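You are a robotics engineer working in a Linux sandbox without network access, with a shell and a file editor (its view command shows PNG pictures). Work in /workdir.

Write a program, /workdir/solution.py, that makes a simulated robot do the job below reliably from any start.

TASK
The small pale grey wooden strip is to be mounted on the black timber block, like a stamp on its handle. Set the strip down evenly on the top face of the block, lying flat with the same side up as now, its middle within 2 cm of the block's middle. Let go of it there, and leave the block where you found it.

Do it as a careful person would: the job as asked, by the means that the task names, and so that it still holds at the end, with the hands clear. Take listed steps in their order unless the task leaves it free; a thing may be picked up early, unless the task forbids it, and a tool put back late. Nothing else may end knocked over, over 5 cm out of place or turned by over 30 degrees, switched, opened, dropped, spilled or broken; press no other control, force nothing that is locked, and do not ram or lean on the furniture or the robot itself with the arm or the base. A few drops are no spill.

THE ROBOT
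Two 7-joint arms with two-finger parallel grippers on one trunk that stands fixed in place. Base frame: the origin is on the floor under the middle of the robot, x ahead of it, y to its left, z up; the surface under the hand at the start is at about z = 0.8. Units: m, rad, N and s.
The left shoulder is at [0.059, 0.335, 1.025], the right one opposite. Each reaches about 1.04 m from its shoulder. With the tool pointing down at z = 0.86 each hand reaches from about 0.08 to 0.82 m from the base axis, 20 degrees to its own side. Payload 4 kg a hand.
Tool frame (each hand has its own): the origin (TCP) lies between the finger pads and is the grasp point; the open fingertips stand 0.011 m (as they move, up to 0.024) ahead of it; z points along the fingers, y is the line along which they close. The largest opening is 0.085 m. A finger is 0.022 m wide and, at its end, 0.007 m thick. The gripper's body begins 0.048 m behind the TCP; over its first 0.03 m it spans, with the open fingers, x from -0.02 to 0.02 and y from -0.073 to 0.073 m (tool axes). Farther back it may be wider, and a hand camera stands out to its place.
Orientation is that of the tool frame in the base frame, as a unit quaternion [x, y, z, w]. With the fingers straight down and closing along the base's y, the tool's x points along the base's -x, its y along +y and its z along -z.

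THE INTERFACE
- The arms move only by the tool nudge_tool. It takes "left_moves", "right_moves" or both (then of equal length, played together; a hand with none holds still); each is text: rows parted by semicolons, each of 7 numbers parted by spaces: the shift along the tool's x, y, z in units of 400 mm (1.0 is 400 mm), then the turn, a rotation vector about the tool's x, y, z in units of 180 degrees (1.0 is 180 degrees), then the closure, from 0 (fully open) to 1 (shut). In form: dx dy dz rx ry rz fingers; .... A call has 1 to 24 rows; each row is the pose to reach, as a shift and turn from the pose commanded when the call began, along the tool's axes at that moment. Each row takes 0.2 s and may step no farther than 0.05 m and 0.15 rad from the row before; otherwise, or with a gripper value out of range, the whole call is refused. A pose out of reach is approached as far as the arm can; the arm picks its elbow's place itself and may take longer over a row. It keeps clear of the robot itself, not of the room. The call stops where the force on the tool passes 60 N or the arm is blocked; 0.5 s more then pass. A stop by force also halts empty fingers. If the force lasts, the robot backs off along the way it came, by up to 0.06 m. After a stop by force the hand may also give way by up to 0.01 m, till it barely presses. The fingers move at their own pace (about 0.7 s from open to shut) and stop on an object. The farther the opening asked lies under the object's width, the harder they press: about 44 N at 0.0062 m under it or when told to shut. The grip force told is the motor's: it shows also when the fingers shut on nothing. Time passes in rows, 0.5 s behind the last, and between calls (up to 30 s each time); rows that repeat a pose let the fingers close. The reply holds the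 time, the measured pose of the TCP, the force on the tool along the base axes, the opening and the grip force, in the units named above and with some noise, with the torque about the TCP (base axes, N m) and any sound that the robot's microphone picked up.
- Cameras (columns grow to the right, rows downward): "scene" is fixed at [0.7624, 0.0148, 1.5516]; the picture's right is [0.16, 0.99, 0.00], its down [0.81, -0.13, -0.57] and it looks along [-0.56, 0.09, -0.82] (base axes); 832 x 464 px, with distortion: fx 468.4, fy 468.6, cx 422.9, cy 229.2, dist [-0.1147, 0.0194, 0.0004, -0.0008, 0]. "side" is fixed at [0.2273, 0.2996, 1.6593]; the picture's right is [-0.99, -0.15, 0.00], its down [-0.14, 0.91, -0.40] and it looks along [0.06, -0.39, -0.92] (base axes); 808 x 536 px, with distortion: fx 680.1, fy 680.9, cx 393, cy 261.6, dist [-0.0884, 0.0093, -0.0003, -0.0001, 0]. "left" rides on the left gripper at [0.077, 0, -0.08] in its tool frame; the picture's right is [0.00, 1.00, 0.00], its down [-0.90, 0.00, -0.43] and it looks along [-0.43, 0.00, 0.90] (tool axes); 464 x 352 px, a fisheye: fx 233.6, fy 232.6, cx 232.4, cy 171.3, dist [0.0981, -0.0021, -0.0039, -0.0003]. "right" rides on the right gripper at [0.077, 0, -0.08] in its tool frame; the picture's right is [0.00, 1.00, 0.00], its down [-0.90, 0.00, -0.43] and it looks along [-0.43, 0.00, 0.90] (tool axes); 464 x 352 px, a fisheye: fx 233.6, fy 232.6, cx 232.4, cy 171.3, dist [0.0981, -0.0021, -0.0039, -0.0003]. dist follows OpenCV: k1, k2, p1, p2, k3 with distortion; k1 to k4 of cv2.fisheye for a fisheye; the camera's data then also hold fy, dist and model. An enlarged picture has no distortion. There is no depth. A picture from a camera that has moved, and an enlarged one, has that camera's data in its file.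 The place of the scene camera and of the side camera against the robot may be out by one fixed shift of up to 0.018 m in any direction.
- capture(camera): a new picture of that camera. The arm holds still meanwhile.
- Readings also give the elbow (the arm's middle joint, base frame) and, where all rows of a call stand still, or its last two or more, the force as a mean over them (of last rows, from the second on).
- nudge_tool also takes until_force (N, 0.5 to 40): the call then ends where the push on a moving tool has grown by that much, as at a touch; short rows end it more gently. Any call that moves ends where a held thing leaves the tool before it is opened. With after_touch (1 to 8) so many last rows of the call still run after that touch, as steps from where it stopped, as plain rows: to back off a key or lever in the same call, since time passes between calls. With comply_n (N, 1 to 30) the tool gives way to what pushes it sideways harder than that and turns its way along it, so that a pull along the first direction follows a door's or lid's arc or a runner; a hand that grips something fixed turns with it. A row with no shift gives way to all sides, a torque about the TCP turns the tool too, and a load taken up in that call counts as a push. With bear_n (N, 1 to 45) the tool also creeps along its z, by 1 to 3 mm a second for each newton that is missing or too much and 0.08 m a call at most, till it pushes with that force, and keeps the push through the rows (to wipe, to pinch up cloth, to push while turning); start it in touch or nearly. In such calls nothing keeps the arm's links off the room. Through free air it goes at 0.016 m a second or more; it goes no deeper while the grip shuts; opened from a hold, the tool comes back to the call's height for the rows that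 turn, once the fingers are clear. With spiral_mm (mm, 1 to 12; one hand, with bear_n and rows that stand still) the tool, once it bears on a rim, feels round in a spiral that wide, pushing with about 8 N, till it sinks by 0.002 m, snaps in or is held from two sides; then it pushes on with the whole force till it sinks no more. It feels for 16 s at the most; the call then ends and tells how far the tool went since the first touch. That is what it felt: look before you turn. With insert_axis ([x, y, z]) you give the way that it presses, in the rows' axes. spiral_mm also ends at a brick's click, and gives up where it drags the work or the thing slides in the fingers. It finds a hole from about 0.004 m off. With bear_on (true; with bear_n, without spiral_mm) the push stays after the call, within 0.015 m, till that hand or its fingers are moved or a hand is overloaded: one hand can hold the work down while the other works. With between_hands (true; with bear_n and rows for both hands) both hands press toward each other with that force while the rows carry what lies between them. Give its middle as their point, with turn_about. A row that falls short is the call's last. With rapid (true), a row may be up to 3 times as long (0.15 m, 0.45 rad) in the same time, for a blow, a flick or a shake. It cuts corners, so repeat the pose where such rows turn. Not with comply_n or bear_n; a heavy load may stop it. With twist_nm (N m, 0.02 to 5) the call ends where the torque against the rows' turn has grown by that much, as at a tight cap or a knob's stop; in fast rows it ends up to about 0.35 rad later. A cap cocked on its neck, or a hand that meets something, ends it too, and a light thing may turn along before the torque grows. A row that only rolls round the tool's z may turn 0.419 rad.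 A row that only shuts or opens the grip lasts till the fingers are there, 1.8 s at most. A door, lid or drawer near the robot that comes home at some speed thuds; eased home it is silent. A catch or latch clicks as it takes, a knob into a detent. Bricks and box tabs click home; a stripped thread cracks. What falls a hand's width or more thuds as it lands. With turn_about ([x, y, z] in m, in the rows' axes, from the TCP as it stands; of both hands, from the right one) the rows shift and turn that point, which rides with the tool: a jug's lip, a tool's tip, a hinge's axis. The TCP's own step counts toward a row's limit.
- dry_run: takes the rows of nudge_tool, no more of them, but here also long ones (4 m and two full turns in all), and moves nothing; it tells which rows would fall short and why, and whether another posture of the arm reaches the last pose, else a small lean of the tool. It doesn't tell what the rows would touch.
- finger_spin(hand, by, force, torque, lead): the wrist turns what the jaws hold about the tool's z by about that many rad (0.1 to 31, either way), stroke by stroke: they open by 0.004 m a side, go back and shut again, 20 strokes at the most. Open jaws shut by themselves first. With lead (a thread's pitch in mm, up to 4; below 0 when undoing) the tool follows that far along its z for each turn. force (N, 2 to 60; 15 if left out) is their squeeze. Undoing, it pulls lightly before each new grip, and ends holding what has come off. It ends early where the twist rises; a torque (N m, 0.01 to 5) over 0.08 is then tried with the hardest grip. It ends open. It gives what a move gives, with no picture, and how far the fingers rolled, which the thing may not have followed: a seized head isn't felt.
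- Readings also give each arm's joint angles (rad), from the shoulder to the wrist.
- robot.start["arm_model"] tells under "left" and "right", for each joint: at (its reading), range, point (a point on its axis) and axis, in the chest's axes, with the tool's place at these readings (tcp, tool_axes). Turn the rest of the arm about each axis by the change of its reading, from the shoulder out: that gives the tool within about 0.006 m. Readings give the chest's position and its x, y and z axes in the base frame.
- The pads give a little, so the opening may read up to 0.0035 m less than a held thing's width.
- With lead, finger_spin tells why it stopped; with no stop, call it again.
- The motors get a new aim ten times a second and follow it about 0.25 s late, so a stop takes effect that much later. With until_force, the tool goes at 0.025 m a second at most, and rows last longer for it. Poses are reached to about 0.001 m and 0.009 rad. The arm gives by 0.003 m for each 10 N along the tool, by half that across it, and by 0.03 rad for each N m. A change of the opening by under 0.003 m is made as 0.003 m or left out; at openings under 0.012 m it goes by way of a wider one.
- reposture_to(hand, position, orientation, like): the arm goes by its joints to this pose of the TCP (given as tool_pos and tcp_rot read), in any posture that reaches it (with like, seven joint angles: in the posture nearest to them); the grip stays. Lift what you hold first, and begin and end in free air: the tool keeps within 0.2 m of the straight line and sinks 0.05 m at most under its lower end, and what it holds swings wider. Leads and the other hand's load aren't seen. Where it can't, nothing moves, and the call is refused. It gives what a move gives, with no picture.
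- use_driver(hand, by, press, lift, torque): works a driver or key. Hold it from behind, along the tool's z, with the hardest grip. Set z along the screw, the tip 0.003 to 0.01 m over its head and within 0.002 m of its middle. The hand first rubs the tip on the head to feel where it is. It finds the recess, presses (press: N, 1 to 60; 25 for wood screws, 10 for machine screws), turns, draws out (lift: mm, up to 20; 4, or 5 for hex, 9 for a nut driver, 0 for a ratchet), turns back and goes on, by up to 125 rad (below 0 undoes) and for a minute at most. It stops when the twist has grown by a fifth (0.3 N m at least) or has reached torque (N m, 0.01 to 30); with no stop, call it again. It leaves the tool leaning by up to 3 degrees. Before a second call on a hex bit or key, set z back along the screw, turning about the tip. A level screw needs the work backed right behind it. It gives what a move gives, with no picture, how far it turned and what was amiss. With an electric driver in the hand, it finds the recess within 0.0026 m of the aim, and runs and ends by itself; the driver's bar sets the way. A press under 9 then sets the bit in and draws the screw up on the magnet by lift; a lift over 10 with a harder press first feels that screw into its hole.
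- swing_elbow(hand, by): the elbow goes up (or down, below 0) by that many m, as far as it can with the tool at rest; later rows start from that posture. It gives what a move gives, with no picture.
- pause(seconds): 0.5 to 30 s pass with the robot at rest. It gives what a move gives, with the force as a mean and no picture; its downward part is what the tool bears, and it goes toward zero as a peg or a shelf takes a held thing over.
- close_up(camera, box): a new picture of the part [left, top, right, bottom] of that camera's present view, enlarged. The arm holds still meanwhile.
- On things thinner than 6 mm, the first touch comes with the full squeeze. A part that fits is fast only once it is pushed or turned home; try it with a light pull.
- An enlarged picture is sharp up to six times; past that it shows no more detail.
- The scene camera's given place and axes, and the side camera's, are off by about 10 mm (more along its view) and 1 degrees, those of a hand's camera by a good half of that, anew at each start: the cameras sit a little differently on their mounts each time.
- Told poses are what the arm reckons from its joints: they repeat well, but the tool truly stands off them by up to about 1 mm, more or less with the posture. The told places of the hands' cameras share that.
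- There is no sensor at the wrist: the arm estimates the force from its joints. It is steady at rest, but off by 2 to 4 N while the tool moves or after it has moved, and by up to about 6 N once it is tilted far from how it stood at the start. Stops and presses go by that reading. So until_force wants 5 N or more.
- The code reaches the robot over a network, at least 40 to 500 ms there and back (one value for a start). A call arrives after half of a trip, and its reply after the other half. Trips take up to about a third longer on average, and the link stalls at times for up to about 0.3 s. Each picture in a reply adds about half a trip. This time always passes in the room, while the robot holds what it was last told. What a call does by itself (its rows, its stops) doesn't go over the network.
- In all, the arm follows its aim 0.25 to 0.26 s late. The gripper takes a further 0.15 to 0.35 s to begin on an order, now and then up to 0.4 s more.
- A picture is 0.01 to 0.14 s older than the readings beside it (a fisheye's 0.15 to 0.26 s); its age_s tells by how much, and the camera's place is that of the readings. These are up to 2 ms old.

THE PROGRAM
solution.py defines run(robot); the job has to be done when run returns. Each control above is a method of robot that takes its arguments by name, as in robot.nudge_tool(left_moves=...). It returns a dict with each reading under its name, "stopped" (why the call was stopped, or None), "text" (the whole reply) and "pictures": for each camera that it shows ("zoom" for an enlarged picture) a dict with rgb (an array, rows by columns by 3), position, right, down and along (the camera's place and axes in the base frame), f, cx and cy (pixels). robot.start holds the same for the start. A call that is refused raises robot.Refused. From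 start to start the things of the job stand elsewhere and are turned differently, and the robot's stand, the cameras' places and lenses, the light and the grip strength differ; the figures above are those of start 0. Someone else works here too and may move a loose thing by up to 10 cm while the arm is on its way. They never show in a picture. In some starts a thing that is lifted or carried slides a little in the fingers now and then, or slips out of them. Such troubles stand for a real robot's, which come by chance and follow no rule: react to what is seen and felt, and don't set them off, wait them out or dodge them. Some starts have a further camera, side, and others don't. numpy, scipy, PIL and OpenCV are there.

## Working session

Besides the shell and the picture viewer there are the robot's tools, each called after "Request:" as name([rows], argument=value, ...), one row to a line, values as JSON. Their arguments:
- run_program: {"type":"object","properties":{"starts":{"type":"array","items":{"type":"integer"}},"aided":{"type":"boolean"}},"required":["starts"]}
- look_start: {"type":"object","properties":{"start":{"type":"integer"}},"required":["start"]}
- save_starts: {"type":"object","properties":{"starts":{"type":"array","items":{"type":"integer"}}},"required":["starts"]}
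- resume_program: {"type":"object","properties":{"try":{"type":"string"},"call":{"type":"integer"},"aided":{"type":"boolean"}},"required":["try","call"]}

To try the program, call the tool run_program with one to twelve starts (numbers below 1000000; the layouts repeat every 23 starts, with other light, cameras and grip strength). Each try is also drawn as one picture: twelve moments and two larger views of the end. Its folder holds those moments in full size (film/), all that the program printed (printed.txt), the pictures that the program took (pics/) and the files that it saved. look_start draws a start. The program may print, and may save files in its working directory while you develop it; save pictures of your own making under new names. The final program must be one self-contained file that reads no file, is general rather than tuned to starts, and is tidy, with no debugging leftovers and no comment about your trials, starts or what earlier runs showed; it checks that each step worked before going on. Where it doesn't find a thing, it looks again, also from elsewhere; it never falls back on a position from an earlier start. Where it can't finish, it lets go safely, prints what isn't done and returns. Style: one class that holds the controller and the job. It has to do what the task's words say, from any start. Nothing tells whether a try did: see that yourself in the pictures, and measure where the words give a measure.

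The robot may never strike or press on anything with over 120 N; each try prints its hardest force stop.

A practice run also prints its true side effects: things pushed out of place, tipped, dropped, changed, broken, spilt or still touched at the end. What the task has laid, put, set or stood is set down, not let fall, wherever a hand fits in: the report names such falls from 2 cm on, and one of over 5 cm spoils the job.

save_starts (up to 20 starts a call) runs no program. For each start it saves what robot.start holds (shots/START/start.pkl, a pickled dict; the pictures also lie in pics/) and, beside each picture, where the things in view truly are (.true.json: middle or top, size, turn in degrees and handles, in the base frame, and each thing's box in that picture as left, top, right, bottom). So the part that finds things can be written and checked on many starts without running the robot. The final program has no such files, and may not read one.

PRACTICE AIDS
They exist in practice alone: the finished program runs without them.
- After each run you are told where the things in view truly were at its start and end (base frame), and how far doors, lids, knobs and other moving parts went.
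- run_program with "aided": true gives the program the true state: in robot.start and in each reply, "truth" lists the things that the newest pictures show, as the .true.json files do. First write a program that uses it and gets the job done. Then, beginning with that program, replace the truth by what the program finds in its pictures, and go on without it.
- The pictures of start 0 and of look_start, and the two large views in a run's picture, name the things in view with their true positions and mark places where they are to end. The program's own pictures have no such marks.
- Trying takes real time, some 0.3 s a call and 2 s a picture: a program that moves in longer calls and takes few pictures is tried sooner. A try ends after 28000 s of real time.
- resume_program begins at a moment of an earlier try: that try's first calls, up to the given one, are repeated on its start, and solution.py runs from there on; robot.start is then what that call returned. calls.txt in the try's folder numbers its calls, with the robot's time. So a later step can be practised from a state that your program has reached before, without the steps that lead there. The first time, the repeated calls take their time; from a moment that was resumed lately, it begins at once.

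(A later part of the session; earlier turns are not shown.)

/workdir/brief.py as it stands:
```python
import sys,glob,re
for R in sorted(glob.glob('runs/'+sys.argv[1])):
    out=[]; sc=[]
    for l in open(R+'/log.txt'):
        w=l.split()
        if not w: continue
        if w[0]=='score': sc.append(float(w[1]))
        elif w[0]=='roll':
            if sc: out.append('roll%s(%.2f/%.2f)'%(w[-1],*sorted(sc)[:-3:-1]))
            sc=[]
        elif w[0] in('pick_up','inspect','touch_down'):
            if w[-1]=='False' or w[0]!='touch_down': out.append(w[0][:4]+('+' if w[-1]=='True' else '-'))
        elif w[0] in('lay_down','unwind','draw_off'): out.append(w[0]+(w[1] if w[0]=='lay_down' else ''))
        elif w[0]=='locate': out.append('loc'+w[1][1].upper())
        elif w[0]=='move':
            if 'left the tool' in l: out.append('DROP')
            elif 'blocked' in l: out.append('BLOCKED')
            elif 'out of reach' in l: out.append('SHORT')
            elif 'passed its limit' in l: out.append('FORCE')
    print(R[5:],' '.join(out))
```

Request:
run_program(starts=[58,59,60,61,62,63,64,65,66,67,68])

```text
start 58: the program ran to its end; ended at 59 s after 33 calls; force stops 0; side effects: none; picture: runs/021_start58/film.png
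truly, at the start (base frame, m): wooden packer middle [0.293, 0.04, 0.808], turned 90.0 degrees; timber offcut middle [0.503, -0.046, 0.818], turned 20.0 degrees; nut driver middle [0.478, 0.172, 0.816], turned 94.0 degrees; pump outlet clamp screw middle [0.584, -0.006, 0.855], turned to 630.0 degrees (shut 0.0, open 720.0); gauge coupler second cam lever middle [0.51, 0.393, 0.818], turned to 0.0 degrees (shut 0.0, open 125.0); gauge needle middle [0.483, 0.419, 0.855], turned to 0.0 degrees (shut 0.0, open 270.0); gauge coupler first cam lever middle [0.459, 0.391, 0.818], turned to 0.0 degrees (shut 0.0, open 125.0); inlet hose middle [0.753, 0.208, 0.819]; pump inlet clamp screw middle [0.745, 0.052, 0.843], turned to 630.0 degrees (shut 0.0, open 720.0); gauge coupler middle [0.482, 0.44, 0.827], turned -177.0 degrees; test valve lever middle [0.466, 0.465, 0.845], turned to 0.0 degrees (shut 0.0, open 90.0); strainer hose clamp screw middle [0.737, 0.365, 0.842], turned to 630.0 degrees (shut 0.0, open 720.0); hose clamp middle [0.621, 0.467, 0.809], turned 100.0 degrees; spare clamp screw middle [0.607, 0.479, 0.809], turned to 0.0 degrees (shut 0.0, open 720.0); strainer bowl middle [0.728, 0.455, 0.875], turned 90.0 degrees; outlet hose middle [0.697, -0.102, 0.85]
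truly, at the end (base frame, m): wooden packer middle [0.505, -0.047, 0.844], turned 97.0 degrees; timber offcut middle [0.503, -0.046, 0.818], turned 20.0 degrees; pump outlet clamp screw middle [0.584, -0.006, 0.855], turned to 630.0 degrees (shut 0.0, open 720.0); nut driver middle [0.478, 0.172, 0.816], turned 94.0 degrees; outlet hose middle [0.697, -0.102, 0.85]; pump wire middle [0.691, -0.132, 0.824]; pump inlet clamp screw middle [0.745, 0.052, 0.843], turned to 630.0 degrees (shut 0.0, open 720.0); inlet hose middle [0.753, 0.208, 0.819]; rear clamp screw middle [0.831, -0.14, 0.83], turned to 0.0 degrees (shut 0.0, open 1980.0); gauge coupler first cam lever middle [0.459, 0.391, 0.818], turned to 0.0 degrees (shut 0.0, open 125.0); gauge coupler second cam lever middle [0.51, 0.393, 0.818], turned to 0.0 degrees (shut 0.0, open 125.0); front clamp screw middle [0.845, -0.149, 0.806], turned to 0.0 degrees (shut 0.0, open 720.0); cam adapter middle [0.853, -0.158, 0.818], turned 85.0 degrees; gauge coupler middle [0.482, 0.44, 0.827], turned -177.0 degrees
truly, parts that move: pump outlet clamp screw turns from 0 (shut) to 720 (open) degrees: 630 at the start, 630 to 630 on the way, 630 at the end; gauge coupler second cam lever turns from 0 (shut) to 125 (open) degrees: 0 at the start, 0 to 0 on the way, 0 at the end; gauge needle turns from 0 (shut) to 270 (open) degrees: 0 at the start, 0 to 0 on the way, 0 at the end; gauge coupler first cam lever turns from 0 (shut) to 125 (open) degrees: 0 at the start, 0 to 0 on the way, 0 at the end; pump inlet clamp screw turns from 0 (shut) to 720 (open) degrees: 630 at the start, 630 to 630 on the way, 630 at the end; test valve lever turns from 0 (shut) to 90 (open) degrees: 0 at the start, 0 to 0 on the way,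 0 at the end; strainer hose clamp screw turns from 0 (shut) to 720 (open) degrees: 630 at the start, 630 to 630 on the way, 630 at the end; spare clamp screw turns from 0 (shut) to 720 (open) degrees: 0 at the start, 0 to 0 on the way, 0 at the end
The strip lies on the middle of the block.

start 59: the program ran to its end; ended at 84 s after 49 calls; force stops 0; side effects: none; picture: runs/021_start59/film.png
truly, at the start (base frame, m): wooden packer middle [0.282, 0.162, 0.808], turned 90.0 degrees; timber offcut middle [0.467, -0.176, 0.818], turned 105.0 degrees; nut driver middle [0.528, 0.122, 0.816], turned 94.0 degrees; gauge coupler first cam lever middle [0.509, 0.341, 0.818], turned to 0.0 degrees (shut 0.0, open 125.0); gauge coupler second cam lever middle [0.56, 0.343, 0.818], turned to 0.0 degrees (shut 0.0, open 125.0); gauge coupler middle [0.532, 0.39, 0.827], turned -177.0 degrees; test valve lever middle [0.516, 0.415, 0.845], turned to 0.0 degrees (shut 0.0, open 90.0); outlet hose middle [0.747, -0.152, 0.85]; pump wire middle [0.741, -0.182, 0.824]; spare clamp screw middle [0.61, 0.446, 0.809], turned to 0.0 degrees (shut 0.0, open 720.0); spare clamp screw middle [0.657, 0.429, 0.809], turned to 0.0 degrees (shut 0.0, open 720.0); hose clamp middle [0.671, 0.417, 0.809], turned 100.0 degrees; hose clamp middle [0.622, 0.461, 0.809], turned -170.0 degrees; inlet hose middle [0.803, 0.158, 0.819]
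truly, at the end (base frame, m): wooden packer middle [0.467, -0.175, 0.844], turned -178.0 degrees; timber offcut middle [0.467, -0.176, 0.818], turned 105.0 degrees; pump outlet clamp screw middle [0.634, -0.056, 0.855], turned to 630.0 degrees (shut 0.0, open 720.0); outlet hose middle [0.747, -0.152, 0.85]; pump wire middle [0.741, -0.182, 0.824]; nut driver middle [0.528, 0.122, 0.816], turned 94.0 degrees
truly, parts that move: gauge coupler first cam lever turns from 0 (shut) to 125 (open) degrees: 0 at the start, 0 to 0 on the way, 0 at the end; gauge coupler second cam lever turns from 0 (shut) to 125 (open) degrees: 0 at the start, 0 to 0 on the way, 0 at the end; test valve lever turns from 0 (shut) to 90 (open) degrees: 0 at the start, 0 to 0 on the way, 0 at the end; spare clamp screw turns from 0 (shut) to 720 (open) degrees: 0 at the start, 0 to 0 on the way, 0 at the end; spare clamp screw turns from 0 (shut) to 720 (open) degrees: 0 at the start, 0 to 0 on the way, 0 at the end; pump outlet clamp screw turns from 0 (shut) to 720 (open) degrees: 630 at the start, 630 to 630 on the way, 630 at the end; rear clamp screw turns from 0 (shut) to 1980 (open) degrees: 0 at the start, 0 to 0 on the way, 0 at the end; gauge needle turns from 0 (shut) to 270 (open) degrees: 0 at the start, 0 to 0 on the way, 0 at the end
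The strip lies on the middle of the block.

start 60: the program ran to its end; ended at 63 s after 33 calls; force stops 0; side effects: none; picture: runs/021_start60/film.png
truly, at the start (base frame, m): wooden packer middle [0.324, -0.046, 0.808], turned 90.0 degrees; timber offcut middle [0.402, -0.112, 0.818], turned -8.0 degrees; nut driver middle [0.478, 0.172, 0.816], turned 94.0 degrees; pump outlet clamp screw middle [0.584, -0.006, 0.855], turned to 630.0 degrees (shut 0.0, open 720.0); inlet hose middle [0.753, 0.208, 0.819]; gauge coupler second cam lever middle [0.51, 0.393, 0.818], turned to 0.0 degrees (shut 0.0, open 125.0); gauge coupler first cam lever middle [0.459, 0.391, 0.818], turned to 0.0 degrees (shut 0.0, open 125.0); gauge coupler middle [0.482, 0.44, 0.827], turned -177.0 degrees; outlet hose middle [0.697, -0.102, 0.85]; strainer hose clamp screw middle [0.737, 0.364, 0.842], turned to 630.0 degrees (shut 0.0, open 720.0); test valve lever middle [0.466, 0.465, 0.845], turned to 0.0 degrees (shut 0.0, open 90.0); pump wire middle [0.691, -0.132, 0.824]; strainer bowl middle [0.728, 0.455, 0.875], turned 90.0 degrees; hose clamp middle [0.621, 0.467, 0.809], turned 100.0 degrees; spare clamp screw middle [0.607, 0.479, 0.809], turned to 0.0 degrees (shut 0.0, open 720.0); spare clamp screw middle [0.56, 0.496, 0.809], turned to 0.0 degrees (shut 0.0, open 720.0)
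truly, at the end (base frame, m): wooden packer middle [0.402, -0.112, 0.844], turned 70.0 degrees; timber offcut middle [0.402, -0.112, 0.818], turned -8.0 degrees; pump outlet clamp screw middle [0.584, -0.006, 0.855], turned to 630.0 degrees (shut 0.0, open 720.0); nut driver middle [0.478, 0.172, 0.816], turned 94.0 degrees; outlet hose middle [0.697, -0.102, 0.85]; pump wire middle [0.691, -0.132, 0.824]
truly, parts that move: pump outlet clamp screw turns from 0 (shut) to 720 (open) degrees: 630 at the start, 630 to 630 on the way, 630 at the end; gauge coupler second cam lever turns from 0 (shut) to 125 (open) degrees: 0 at the start, 0 to 0 on the way, 0 at the end; gauge coupler first cam lever turns from 0 (shut) to 125 (open) degrees: 0 at the start, 0 to 0 on the way, 0 at the end; strainer hose clamp screw turns from 0 (shut) to 720 (open) degrees: 630 at the start, 630 to 630 on the way, 630 at the end; test valve lever turns from 0 (shut) to 90 (open) degrees: 0 at the start, 0 to 0 on the way, 0 at the end; spare clamp screw turns from 0 (shut) to 720 (open) degrees: 0 at the start, 0 to 0 on the way, 0 at the end; spare clamp screw turns from 0 (shut) to 720 (open) degrees: 0 at the start, 0 to 0 on the way, 0 at the end
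The strip lies on the middle of the block.

start 61: the program ran to its end; ended at 75 s after 46 calls; force stops 0; side effects: none; picture: runs/021_start61/film.png
truly, at the start (base frame, m): wooden packer middle [0.362, 0.077, 0.808], turned 90.0 degrees; timber offcut middle [0.607, -0.119, 0.818], turned -162.0 degrees; nut driver middle [0.528, 0.122, 0.816], turned 94.0 degrees; gauge coupler first cam lever middle [0.509, 0.341, 0.818], turned to 0.0 degrees (shut 0.0, open 125.0); gauge coupler second cam lever middle [0.56, 0.343, 0.818], turned to 0.0 degrees (shut 0.0, open 125.0); gauge coupler middle [0.532, 0.39, 0.827], turned -177.0 degrees; test valve lever middle [0.516, 0.415, 0.845], turned to 0.0 degrees (shut 0.0, open 90.0); outlet hose middle [0.747, -0.152, 0.85]; pump wire middle [0.741, -0.182, 0.824]; spare clamp screw middle [0.61, 0.446, 0.809], turned to 0.0 degrees (shut 0.0, open 720.0)
truly, at the end (base frame, m): wooden packer middle [0.607, -0.119, 0.844], turned 96.0 degrees; timber offcut middle [0.607, -0.119, 0.818], turned -162.0 degrees; pump outlet clamp screw middle [0.634, -0.056, 0.855], turned to 630.0 degrees (shut 0.0, open 720.0); outlet hose middle [0.747, -0.152, 0.85]; pump wire middle [0.741, -0.182, 0.824]; pump inlet clamp screw middle [0.795, 0.002, 0.843], turned to 630.0 degrees (shut 0.0, open 720.0); nut driver middle [0.528, 0.122, 0.816], turned 94.0 degrees; inlet hose middle [0.803, 0.158, 0.819]; rear clamp screw middle [0.881, -0.19, 0.83], turned to 0.0 degrees (shut 0.0, open 1980.0); cam adapter middle [0.903, -0.208, 0.818], turned 85.0 degrees; gauge coupler second cam lever middle [0.56, 0.343, 0.818], turned to 0.0 degrees (shut 0.0, open 125.0); spare wire middle [0.966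, -0.255, 0.898]; gauge coupler first cam lever middle [0.509, 0.341, 0.818], turned to 0.0 degrees (shut 0.0, open 125.0)
truly, parts that move: gauge coupler first cam lever turns from 0 (shut) to 125 (open) degrees: 0 at the start, 0 to 0 on the way, 0 at the end; gauge coupler second cam lever turns from 0 (shut) to 125 (open) degrees: 0 at the start, 0 to 0 on the way, 0 at the end; test valve lever turns from 0 (shut) to 90 (open) degrees: 0 at the start, 0 to 0 on the way, 0 at the end; spare clamp screw turns from 0 (shut) to 720 (open) degrees: 0 at the start, 0 to 0 on the way, 0 at the end; pump outlet clamp screw turns from 0 (shut) to 720 (open) degrees: 630 at the start, 630 to 630 on the way, 630 at the end; rear clamp screw turns from 0 (shut) to 1980 (open) degrees: 0 at the start, 0 to 0 on the way, 0 at the end; pump inlet clamp screw turns from 0 (shut) to 720 (open) degrees: 630 at the start, 630 to 630 on the way, 630 at the end; gauge needle turns from 0 (shut) to 270 (open) degrees: 0 at the start, 0 to 0 on the way, 0 at the end
The strip lies on the middle of the block.

start 62: the program ran to its end; ended at 60 s after 35 calls; force stops 0; side effects: none; picture: runs/021_start62/film.png
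truly, at the start (base frame, m): wooden packer middle [0.411, 0.09, 0.808], turned 90.0 degrees; timber offcut middle [0.516, -0.025, 0.818], turned 82.0 degrees; nut driver middle [0.528, 0.222, 0.816], turned 94.0 degrees; pump outlet clamp screw middle [0.634, 0.044, 0.855], turned to 630.0 degrees (shut 0.0, open 720.0); gauge coupler first cam lever middle [0.509, 0.441, 0.818], turned to 0.0 degrees (shut 0.0, open 125.0); gauge coupler second cam lever middle [0.56, 0.443, 0.818], turned to 0.0 degrees (shut 0.0, open 125.0); gauge coupler middle [0.532, 0.49, 0.827], turned -177.0 degrees; test valve lever middle [0.516, 0.515, 0.845], turned to 0.0 degrees (shut 0.0, open 90.0); pump inlet clamp screw middle [0.795, 0.102, 0.843], turned to 630.0 degrees (shut 0.0, open 720.0); inlet hose middle [0.803, 0.258, 0.819]; outlet hose middle [0.747, -0.052, 0.85]; hose clamp middle [0.671, 0.517, 0.809], turned 100.0 degrees; spare clamp screw middle [0.657, 0.529, 0.809], turned to 0.0 degrees (shut 0.0, open 720.0); pump wire middle [0.741, -0.082, 0.824]; hose clamp middle [0.622, 0.561, 0.809], turned -170.0 degrees; strainer bowl middle [0.778, 0.505, 0.875], turned 90.0 degrees
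truly, at the end (base frame, m): wooden packer middle [0.519, -0.022, 0.844], turned 160.0 degrees; timber offcut middle [0.516, -0.025, 0.818], turned 82.0 degrees; pump outlet clamp screw middle [0.634, 0.044, 0.855], turned to 630.0 degrees (shut 0.0, open 720.0); nut driver middle [0.528, 0.222, 0.816], turned 94.0 degrees; outlet hose middle [0.747, -0.052, 0.85]; pump wire middle [0.741, -0.082, 0.824]; pump inlet clamp screw middle [0.795, 0.102, 0.843], turned to 630.0 degrees (shut 0.0, open 720.0); inlet hose middle [0.803, 0.258, 0.819]; rear clamp screw middle [0.881, -0.09, 0.83], turned to 0.0 degrees (shut 0.0, open 1980.0); gauge coupler first cam lever middle [0.509, 0.441, 0.818], turned to 0.0 degrees (shut 0.0, open 125.0); gauge coupler second cam lever middle [0.56, 0.443, 0.818], turned to 0.0 degrees (shut 0.0, open 125.0)
truly, parts that move: pump outlet clamp screw turns from 0 (shut) to 720 (open) degrees: 630 at the start, 630 to 630 on the way, 630 at the end; gauge coupler first cam lever turns from 0 (shut) to 125 (open) degrees: 0 at the start, 0 to 0 on the way, 0 at the end; gauge coupler second cam lever turns from 0 (shut) to 125 (open) degrees: 0 at the start, 0 to 0 on the way, 0 at the end; test valve lever turns from 0 (shut) to 90 (open) degrees: 0 at the start, 0 to 0 on the way, 0 at the end; pump inlet clamp screw turns from 0 (shut) to 720 (open) degrees: 630 at the start, 630 to 630 on the way, 630 at the end; spare clamp screw turns from 0 (shut) to 720 (open) degrees: 0 at the start, 0 to 0 on the way, 0 at the end; rear clamp screw turns from 0 (shut) to 1980 (open) degrees: 0 at the start, 0 to 0 on the way, 0 at the end; front clamp screw turns from 0 (shut) to 720 (open) degrees: 0 at the start, 0 to 0 on the way,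 0 at the end
The strip lies on the middle of the block.

start 63: the program ran to its end; ended at 83 s after 46 calls; force stops 0; side effects: none; picture: runs/021_start63/film.png
truly, at the start (base frame, m): wooden packer middle [0.316, -0.18, 0.808], turned 90.0 degrees; timber offcut middle [0.486, -0.17, 0.818], turned 56.0 degrees; nut driver middle [0.478, 0.122, 0.816], turned 94.0 degrees; outlet hose middle [0.697, -0.152, 0.85]; pump inlet clamp screw middle [0.745, 0.002, 0.843], turned to 630.0 degrees (shut 0.0, open 720.0); pump wire middle [0.691, -0.182, 0.824]; gauge coupler first cam lever middle [0.459, 0.341, 0.818], turned to 0.0 degrees (shut 0.0, open 125.0); gauge coupler second cam lever middle [0.51, 0.343, 0.818], turned to 0.0 degrees (shut 0.0, open 125.0)
truly, at the end (base frame, m): wooden packer middle [0.485, -0.17, 0.844], turned -47.0 degrees; timber offcut middle [0.486, -0.17, 0.818], turned 56.0 degrees; pump outlet clamp screw middle [0.584, -0.056, 0.855], turned to 630.0 degrees (shut 0.0, open 720.0); outlet hose middle [0.697, -0.152, 0.85]; pump wire middle [0.691, -0.182, 0.824]; nut driver middle [0.478, 0.122, 0.816], turned 94.0 degrees; pump inlet clamp screw middle [0.745, 0.002, 0.843], turned to 630.0 degrees (shut 0.0, open 720.0); rear clamp screw middle [0.831, -0.19, 0.83], turned to 0.0 degrees (shut 0.0, open 1980.0); inlet hose middle [0.753, 0.158, 0.819]; cam adapter middle [0.853, -0.208, 0.818], turned 85.0 degrees
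truly, parts that move: pump inlet clamp screw turns from 0 (shut) to 720 (open) degrees: 630 at the start, 630 to 630 on the way, 630 at the end; gauge coupler first cam lever turns from 0 (shut) to 125 (open) degrees: 0 at the start, 0 to 0 on the way, 0 at the end; gauge coupler second cam lever turns from 0 (shut) to 125 (open) degrees: 0 at the start, 0 to 0 on the way, 0 at the end; test valve lever turns from 0 (shut) to 90 (open) degrees: 0 at the start, 0 to 0 on the way, 0 at the end; spare clamp screw turns from 0 (shut) to 720 (open) degrees: 0 at the start, 0 to 0 on the way, 0 at the end; strainer hose clamp screw turns from 0 (shut) to 720 (open) degrees: 630 at the start, 630 to 630 on the way, 630 at the end; spare clamp screw turns from 0 (shut) to 720 (open) degrees: 0 at the start, 0 to 0 on the way, 0 at the end; spare clamp screw turns from 0 (shut) to 720 (open) degrees: 0 at the start, 0 to 0 on the way, 0 at the end
The strip lies on the middle of the block.

start 64: the program ran to its end; ended at 81 s after 45 calls; force stops 0; side effects: none; picture: runs/021_start64/film.png
truly, at the start (base frame, m): wooden packer middle [0.417, -0.14, 0.808], turned 90.0 degrees; timber offcut middle [0.681, -0.306, 0.818], turned -166.0 degrees; nut driver middle [0.628, 0.022, 0.816], turned 94.0 degrees; gauge coupler first cam lever middle [0.609, 0.241, 0.818], turned to 0.0 degrees (shut 0.0, open 125.0); gauge coupler second cam lever middle [0.66, 0.243, 0.818], turned to 0.0 degrees (shut 0.0, open 125.0)
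truly, at the end (base frame, m): wooden packer middle [0.678, -0.302, 0.844], turned 44.0 degrees; timber offcut middle [0.681, -0.306, 0.818], turned -166.0 degrees; pump outlet clamp screw middle [0.734, -0.156, 0.855], turned to 630.0 degrees (shut 0.0, open 720.0); outlet hose middle [0.847, -0.252, 0.85]; pump wire middle [0.841, -0.282, 0.824]; pump inlet clamp screw middle [0.895, -0.098, 0.843], turned to 630.0 degrees (shut 0.0, open 720.0); nut driver middle [0.628, 0.022, 0.816], turned 94.0 degrees; rear clamp screw middle [0.981, -0.29, 0.83], turned to 0.0 degrees (shut 0.0, open 1980.0); cam adapter middle [1.003, -0.308, 0.818], turned 85.0 degrees; inlet hose middle [0.903, 0.058, 0.819]; spare wire middle [1.066, -0.355, 0.898]
truly, parts that move: gauge coupler first cam lever turns from 0 (shut) to 125 (open) degrees: 0 at the start, 0 to 0 on the way, 0 at the end; gauge coupler second cam lever turns from 0 (shut) to 125 (open) degrees: 0 at the start, 0 to 0 on the way, 0 at the end; test valve lever turns from 0 (shut) to 90 (open) degrees: 0 at the start, 0 to 0 on the way, 0 at the end; spare clamp screw turns from 0 (shut) to 720 (open) degrees: 0 at the start, 0 to 0 on the way, 0 at the end; pump outlet clamp screw turns from 0 (shut) to 720 (open) degrees: 630 at the start, 630 to 630 on the way, 630 at the end; pump inlet clamp screw turns from 0 (shut) to 720 (open) degrees: 630 at the start, 630 to 630 on the way, 630 at the end; rear clamp screw turns from 0 (shut) to 1980 (open) degrees: 0 at the start, 0 to 0 on the way, 0 at the end
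The strip lies on the middle of the block.

start 65: the program ran to its end; ended at 103 s after 58 calls; force stops 0; side effects: none; picture: runs/021_start65/film.png
truly, at the start (base frame, m): wooden packer middle [0.28, 0.053, 0.808], turned 90.0 degrees; timber offcut middle [0.468, -0.064, 0.818], turned 49.0 degrees; nut driver middle [0.478, 0.172, 0.816], turned 94.0 degrees; gauge coupler first cam lever middle [0.459, 0.391, 0.818], turned to 0.0 degrees (shut 0.0, open 125.0); gauge coupler second cam lever middle [0.51, 0.393, 0.818], turned to 0.0 degrees (shut 0.0, open 125.0); gauge coupler middle [0.482, 0.44, 0.827], turned -177.0 degrees; test valve lever middle [0.466, 0.465, 0.845], turned to 0.0 degrees (shut 0.0, open 90.0); pump outlet clamp screw middle [0.584, -0.006, 0.855], turned to 630.0 degrees (shut 0.0, open 720.0); strainer hose clamp screw middle [0.737, 0.365, 0.842], turned to 630.0 degrees (shut 0.0, open 720.0); inlet hose middle [0.753, 0.208, 0.819]; spare clamp screw middle [0.56, 0.496, 0.809], turned to 0.0 degrees (shut 0.0, open 720.0); hose clamp middle [0.621, 0.467, 0.809], turned 100.0 degrees; spare clamp screw middle [0.607, 0.479, 0.809], turned to 0.0 degrees (shut 0.0, open 720.0); strainer bowl middle [0.728, 0.455, 0.875], turned 90.0 degrees; hose clamp middle [0.572, 0.511, 0.809], turned -170.0 degrees; clamp tray middle [0.6, 0.515, 0.815], turned 90.0 degrees
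truly, at the end (base frame, m): wooden packer middle [0.467, -0.064, 0.844], turned -54.0 degrees; timber offcut middle [0.468, -0.064, 0.818], turned 49.0 degrees; pump outlet clamp screw middle [0.584, -0.006, 0.855], turned to 630.0 degrees (shut 0.0, open 720.0); nut driver middle [0.478, 0.172, 0.816], turned 94.0 degrees; outlet hose middle [0.697, -0.102, 0.85]; pump wire middle [0.691, -0.132, 0.824]; inlet hose middle [0.753, 0.208, 0.819]; gauge coupler first cam lever middle [0.459, 0.391, 0.818], turned to 0.0 degrees (shut 0.0, open 125.0); rear clamp screw middle [0.831, -0.14, 0.83], turned to 0.0 degrees (shut 0.0, open 1980.0); gauge coupler second cam lever middle [0.51, 0.393, 0.818], turned to 0.0 degrees (shut 0.0, open 125.0); front clamp screw middle [0.845, -0.149, 0.806], turned to 0.0 degrees (shut 0.0, open 720.0)
truly, parts that move: gauge coupler first cam lever turns from 0 (shut) to 125 (open) degrees: 0 at the start, 0 to 0 on the way, 0 at the end; gauge coupler second cam lever turns from 0 (shut) to 125 (open) degrees: 0 at the start, 0 to 0 on the way, 0 at the end; test valve lever turns from 0 (shut) to 90 (open) degrees: 0 at the start, 0 to 0 on the way, 0 at the end; pump outlet clamp screw turns from 0 (shut) to 720 (open) degrees: 630 at the start, 630 to 630 on the way, 630 at the end; strainer hose clamp screw turns from 0 (shut) to 720 (open) degrees: 630 at the start, 630 to 630 on the way, 630 at the end; spare clamp screw turns from 0 (shut) to 720 (open) degrees: 0 at the start, 0 to 0 on the way, 0 at the end; spare clamp screw turns from 0 (shut) to 720 (open) degrees: 0 at the start, 0 to 0 on the way, 0 at the end; pump inlet clamp screw turns from 0 (shut) to 720 (open) degrees: 630 at the start, 630 to 630 on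 the way, 630 at the end
The strip lies on the middle of the block.

start 66: the program ran to its end; ended at 69 s after 37 calls; force stops 0; side effects: none; picture: runs/021_start66/film.png
truly, at the start (base frame, m): wooden packer middle [0.262, 0.272, 0.808], turned 90.0 degrees; timber offcut middle [0.465, -0.189, 0.818], turned 167.0 degrees; gauge coupler first cam lever middle [0.459, 0.341, 0.818], turned to 0.0 degrees (shut 0.0, open 125.0); test valve lever middle [0.466, 0.415, 0.845], turned to 0.0 degrees (shut 0.0, open 90.0); gauge coupler second cam lever middle [0.51, 0.343, 0.818], turned to 0.0 degrees (shut 0.0, open 125.0); gauge coupler middle [0.482, 0.39, 0.827], turned -177.0 degrees; nut driver middle [0.478, 0.122, 0.816], turned 94.0 degrees; pump outlet clamp screw middle [0.584, -0.056, 0.855], turned to 630.0 degrees (shut 0.0, open 720.0); hose clamp middle [0.572, 0.46, 0.809], turned -170.0 degrees; hose clamp middle [0.621, 0.417, 0.809], turned 100.0 degrees; strainer bowl middle [0.728, 0.405, 0.875], turned 90.0 degrees; outlet hose middle [0.697, -0.152, 0.85]; clamp tray middle [0.6, 0.465, 0.815], turned 90.0 degrees; dust cap first cam lever middle [0.499, 0.539, 0.818], turned to -0.0 degrees (shut 0.0, open 125.0); pump wire middle [0.691, -0.182, 0.824]; dust cap second cam lever middle [0.449, 0.548, 0.818], turned to -0.0 degrees (shut 0.0, open 125.0)
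truly, at the end (base frame, m): wooden packer middle [0.461, -0.187, 0.844], turned -121.0 degrees; timber offcut middle [0.465, -0.189, 0.818], turned 167.0 degrees; pump outlet clamp screw middle [0.584, -0.056, 0.855], turned to 630.0 degrees (shut 0.0, open 720.0); outlet hose middle [0.697, -0.152, 0.85]; pump wire middle [0.691, -0.182, 0.824]; nut driver middle [0.478, 0.122, 0.816], turned 94.0 degrees; pump inlet clamp screw middle [0.745, 0.002, 0.843], turned to 630.0 degrees (shut 0.0, open 720.0); rear clamp screw middle [0.831, -0.19, 0.83], turned to 0.0 degrees (shut 0.0, open 1980.0); inlet hose middle [0.753, 0.158, 0.819]; cam adapter middle [0.853, -0.208, 0.818], turned 85.0 degrees
truly, parts that move: gauge coupler first cam lever turns from 0 (shut) to 125 (open) degrees: 0 at the start, 0 to 0 on the way, 0 at the end; test valve lever turns from 0 (shut) to 90 (open) degrees: 0 at the start, 0 to 0 on the way, 0 at the end; gauge coupler second cam lever turns from 0 (shut) to 125 (open) degrees: 0 at the start, 0 to 0 on the way, 0 at the end; pump outlet clamp screw turns from 0 (shut) to 720 (open) degrees: 630 at the start, 630 to 630 on the way, 630 at the end; dust cap first cam lever turns from 0 (shut) to 125 (open) degrees: -0 at the start, -0 to -0 on the way, -0 at the end; dust cap second cam lever turns from 0 (shut) to 125 (open) degrees: -0 at the start, -0 to -0 on the way, -0 at the end; supply valve lever turns from 0 (shut) to 90 (open) degrees: 0 at the start, 0 to 0 on the way, 0 at the end; pump inlet clamp screw turns from 0 (shut) to 720 (open) degrees: 630 at the start, 630 to 630 on the way, 630 at the end
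The strip lies on the middle of the block.

start 67: the program ran to its end; ended at 78 s after 36 calls; force stops 0; side effects: none; picture: runs/021_start67/film.png
truly, at the start (base frame, m): wooden packer middle [0.253, 0.086, 0.808], turned 90.0 degrees; timber offcut middle [0.558, 0.123, 0.818], turned -81.0 degrees; test valve lever middle [0.466, 0.465, 0.845], turned to 0.0 degrees (shut 0.0, open 90.0); gauge coupler middle [0.482, 0.44, 0.827], turned -177.0 degrees; gauge coupler second cam lever middle [0.51, 0.393, 0.818], turned to 0.0 degrees (shut 0.0, open 125.0); spare clamp screw middle [0.56, 0.496, 0.809], turned to 0.0 degrees (shut 0.0, open 720.0); gauge coupler first cam lever middle [0.459, 0.391, 0.818], turned to 0.0 degrees (shut 0.0, open 125.0); spare clamp screw middle [0.607, 0.479, 0.809], turned to 0.0 degrees (shut 0.0, open 720.0); hose clamp middle [0.572, 0.51, 0.809], turned -170.0 degrees; hose clamp middle [0.621, 0.467, 0.809], turned 100.0 degrees; clamp tray middle [0.6, 0.515, 0.815], turned 90.0 degrees; strainer bowl middle [0.728, 0.455, 0.875], turned 90.0 degrees; supply valve lever middle [0.705, 0.545, 0.864], turned to 0.0 degrees (shut 0.0, open 90.0); hose clamp middle [0.621, 0.557, 0.809], turned -70.0 degrees; dust cap first cam lever middle [0.499, 0.589, 0.818], turned to -0.0 degrees (shut 0.0, open 125.0); spare clamp screw middle [0.638, 0.548, 0.809], turned to 0.0 degrees (shut 0.0, open 720.0)
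truly, at the end (base frame, m): wooden packer middle [0.558, 0.122, 0.844], turned -3.0 degrees; timber offcut middle [0.558, 0.123, 0.818], turned -81.0 degrees; nut driver middle [0.478, 0.172, 0.816], turned 94.0 degrees; pump outlet clamp screw middle [0.584, -0.006, 0.855], turned to 630.0 degrees (shut 0.0, open 720.0); gauge coupler second cam lever middle [0.51, 0.393, 0.818], turned to 0.0 degrees (shut 0.0, open 125.0); gauge coupler first cam lever middle [0.459, 0.391, 0.818], turned to 0.0 degrees (shut 0.0, open 125.0); inlet hose middle [0.753, 0.208, 0.819]; pump inlet clamp screw middle [0.745, 0.052, 0.843], turned to 630.0 degrees (shut 0.0, open 720.0); gauge coupler middle [0.482, 0.44, 0.827], turned -177.0 degrees; strainer hose clamp screw middle [0.737, 0.364, 0.842], turned to 630.0 degrees (shut 0.0, open 720.0); test valve lever middle [0.466, 0.465, 0.845], turned to 0.0 degrees (shut 0.0, open 90.0); outlet hose middle [0.697, -0.102, 0.85]; hose clamp middle [0.621, 0.467, 0.809], turned 100.0 degrees; spare clamp screw middle [0.607, 0.479, 0.809], turned to 0.0 degrees (shut 0.0, open 720.0); spare clamp screw middle [0.56, 0.496, 0.809], turned to 0.0 degrees (shut 0.0, open 720.0); strainer bowl middle [0.728, 0.455, 0.875], turned 90.0 degrees
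truly, parts that move: test valve lever turns from 0 (shut) to 90 (open) degrees: 0 at the start, 0 to 0 on the way, 0 at the end; gauge coupler second cam lever turns from 0 (shut) to 125 (open) degrees: 0 at the start, 0 to 0 on the way, 0 at the end; spare clamp screw turns from 0 (shut) to 720 (open) degrees: 0 at the start, 0 to 0 on the way, 0 at the end; gauge coupler first cam lever turns from 0 (shut) to 125 (open) degrees: 0 at the start, 0 to 0 on the way, 0 at the end; spare clamp screw turns from 0 (shut) to 720 (open) degrees: 0 at the start, 0 to 0 on the way, 0 at the end; supply valve lever turns from 0 (shut) to 90 (open) degrees: 0 at the start, 0 to 0 on the way, 0 at the end; dust cap first cam lever turns from 0 (shut) to 125 (open) degrees: -0 at the start, -0 to -0 on the way, -0 at the end; spare clamp screw turns from 0 (shut) to 720 (open) degrees: 0 at the start, 0 to 0 on the way, 0 at the end
The strip lies on the middle of the block.

start 68: the program ran to its end; ended at 67 s after 35 calls; force stops 0; side effects: none; picture: runs/021_start68/film.png
truly, at the start (base frame, m): wooden packer middle [0.435, 0.161, 0.808], turned 90.0 degrees; timber offcut middle [0.504, -0.047, 0.818], turned 89.0 degrees; nut driver middle [0.528, 0.222, 0.816], turned 94.0 degrees; gauge coupler first cam lever middle [0.509, 0.441, 0.818], turned to 0.0 degrees (shut 0.0, open 125.0); gauge coupler second cam lever middle [0.56, 0.443, 0.818], turned to 0.0 degrees (shut 0.0, open 125.0); gauge coupler middle [0.532, 0.49, 0.827], turned -177.0 degrees; test valve lever middle [0.516, 0.515, 0.845], turned to 0.0 degrees (shut 0.0, open 90.0); outlet hose middle [0.747, -0.052, 0.85]; pump wire middle [0.741, -0.082, 0.824];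 spare clamp screw middle [0.61, 0.546, 0.809], turned to 0.0 degrees (shut 0.0, open 720.0); inlet hose middle [0.803, 0.258, 0.819]; spare clamp screw middle [0.657, 0.529, 0.809], turned to 0.0 degrees (shut 0.0, open 720.0); hose clamp middle [0.671, 0.517, 0.809], turned 100.0 degrees; pump inlet clamp screw middle [0.795, 0.102, 0.843], turned to 630.0 degrees (shut 0.0, open 720.0); hose clamp middle [0.622, 0.56, 0.809], turned -170.0 degrees; clamp tray middle [0.65, 0.565, 0.815], turned 90.0 degrees
truly, at the end (base frame, m): wooden packer middle [0.504, -0.045, 0.844], turned 167.0 degrees; timber offcut middle [0.504, -0.047, 0.818], turned 89.0 degrees; pump outlet clamp screw middle [0.634, 0.044, 0.855], turned to 630.0 degrees (shut 0.0, open 720.0); outlet hose middle [0.747, -0.052, 0.85]; nut driver middle [0.528, 0.222, 0.816], turned 94.0 degrees; pump wire middle [0.741, -0.082, 0.824]; pump inlet clamp screw middle [0.795, 0.102, 0.843], turned to 630.0 degrees (shut 0.0, open 720.0); inlet hose middle [0.803, 0.258, 0.819]; rear clamp screw middle [0.881, -0.09, 0.83], turned to 0.0 degrees (shut 0.0, open 1980.0)
truly, parts that move: gauge coupler first cam lever turns from 0 (shut) to 125 (open) degrees: 0 at the start, 0 to 0 on the way, 0 at the end; gauge coupler second cam lever turns from 0 (shut) to 125 (open) degrees: 0 at the start, 0 to 0 on the way, 0 at the end; test valve lever turns from 0 (shut) to 90 (open) degrees: 0 at the start, 0 to 0 on the way, 0 at the end; spare clamp screw turns from 0 (shut) to 720 (open) degrees: 0 at the start, 0 to 0 on the way, 0 at the end; spare clamp screw turns from 0 (shut) to 720 (open) degrees: 0 at the start, 0 to 0 on the way, 0 at the end; pump inlet clamp screw turns from 0 (shut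) to 720 (open) degrees: 630 at the start, 630 to 630 on the way, 630 at the end; dust cap first cam lever turns from 0 (shut) to 125 (open) degrees: -0 at the start, -0 to -0 on the way, -0 at the end; pump outlet clamp screw turns from 0 (shut) to 720 (open) degrees: 630 at the start, 630 to 630 on the way, 630 at the end
The strip lies on the middle of the block.
```

```bash
cd /workdir && python3 brief.py '021_*' | cut -c1-400
```

```text
021_start58 locB locS pick+ roll0(0.99/0.66) insp+
021_start59 locB locS pick+ DROP locS roll0(0.98/0.65) pick+ roll0(1.00/0.65) insp+
021_start60 locB locS pick+ roll0(1.00/0.65) insp+
021_start61 locB locS pick- locS pick+ roll0(0.97/0.66) insp+
021_start62 locB locS pick+ roll0(0.99/0.65) insp+
021_start63 locB locS pick- locS pick+ roll0(0.99/0.67) insp+
021_start64 locB locS pick- locS pick+ roll0(0.98/0.67) insp+
021_start65 locB locS pick- locS DROP pick- locS roll0(0.99/0.66) pick+ roll0(0.99/0.67) insp+
021_start66 locB locS pick+ roll0(0.97/0.65) insp+
021_start67 locB locS pick+ roll0(0.99/0.66) insp+
021_start68 locB locS pick+ roll0(0.98/0.64) insp+
```

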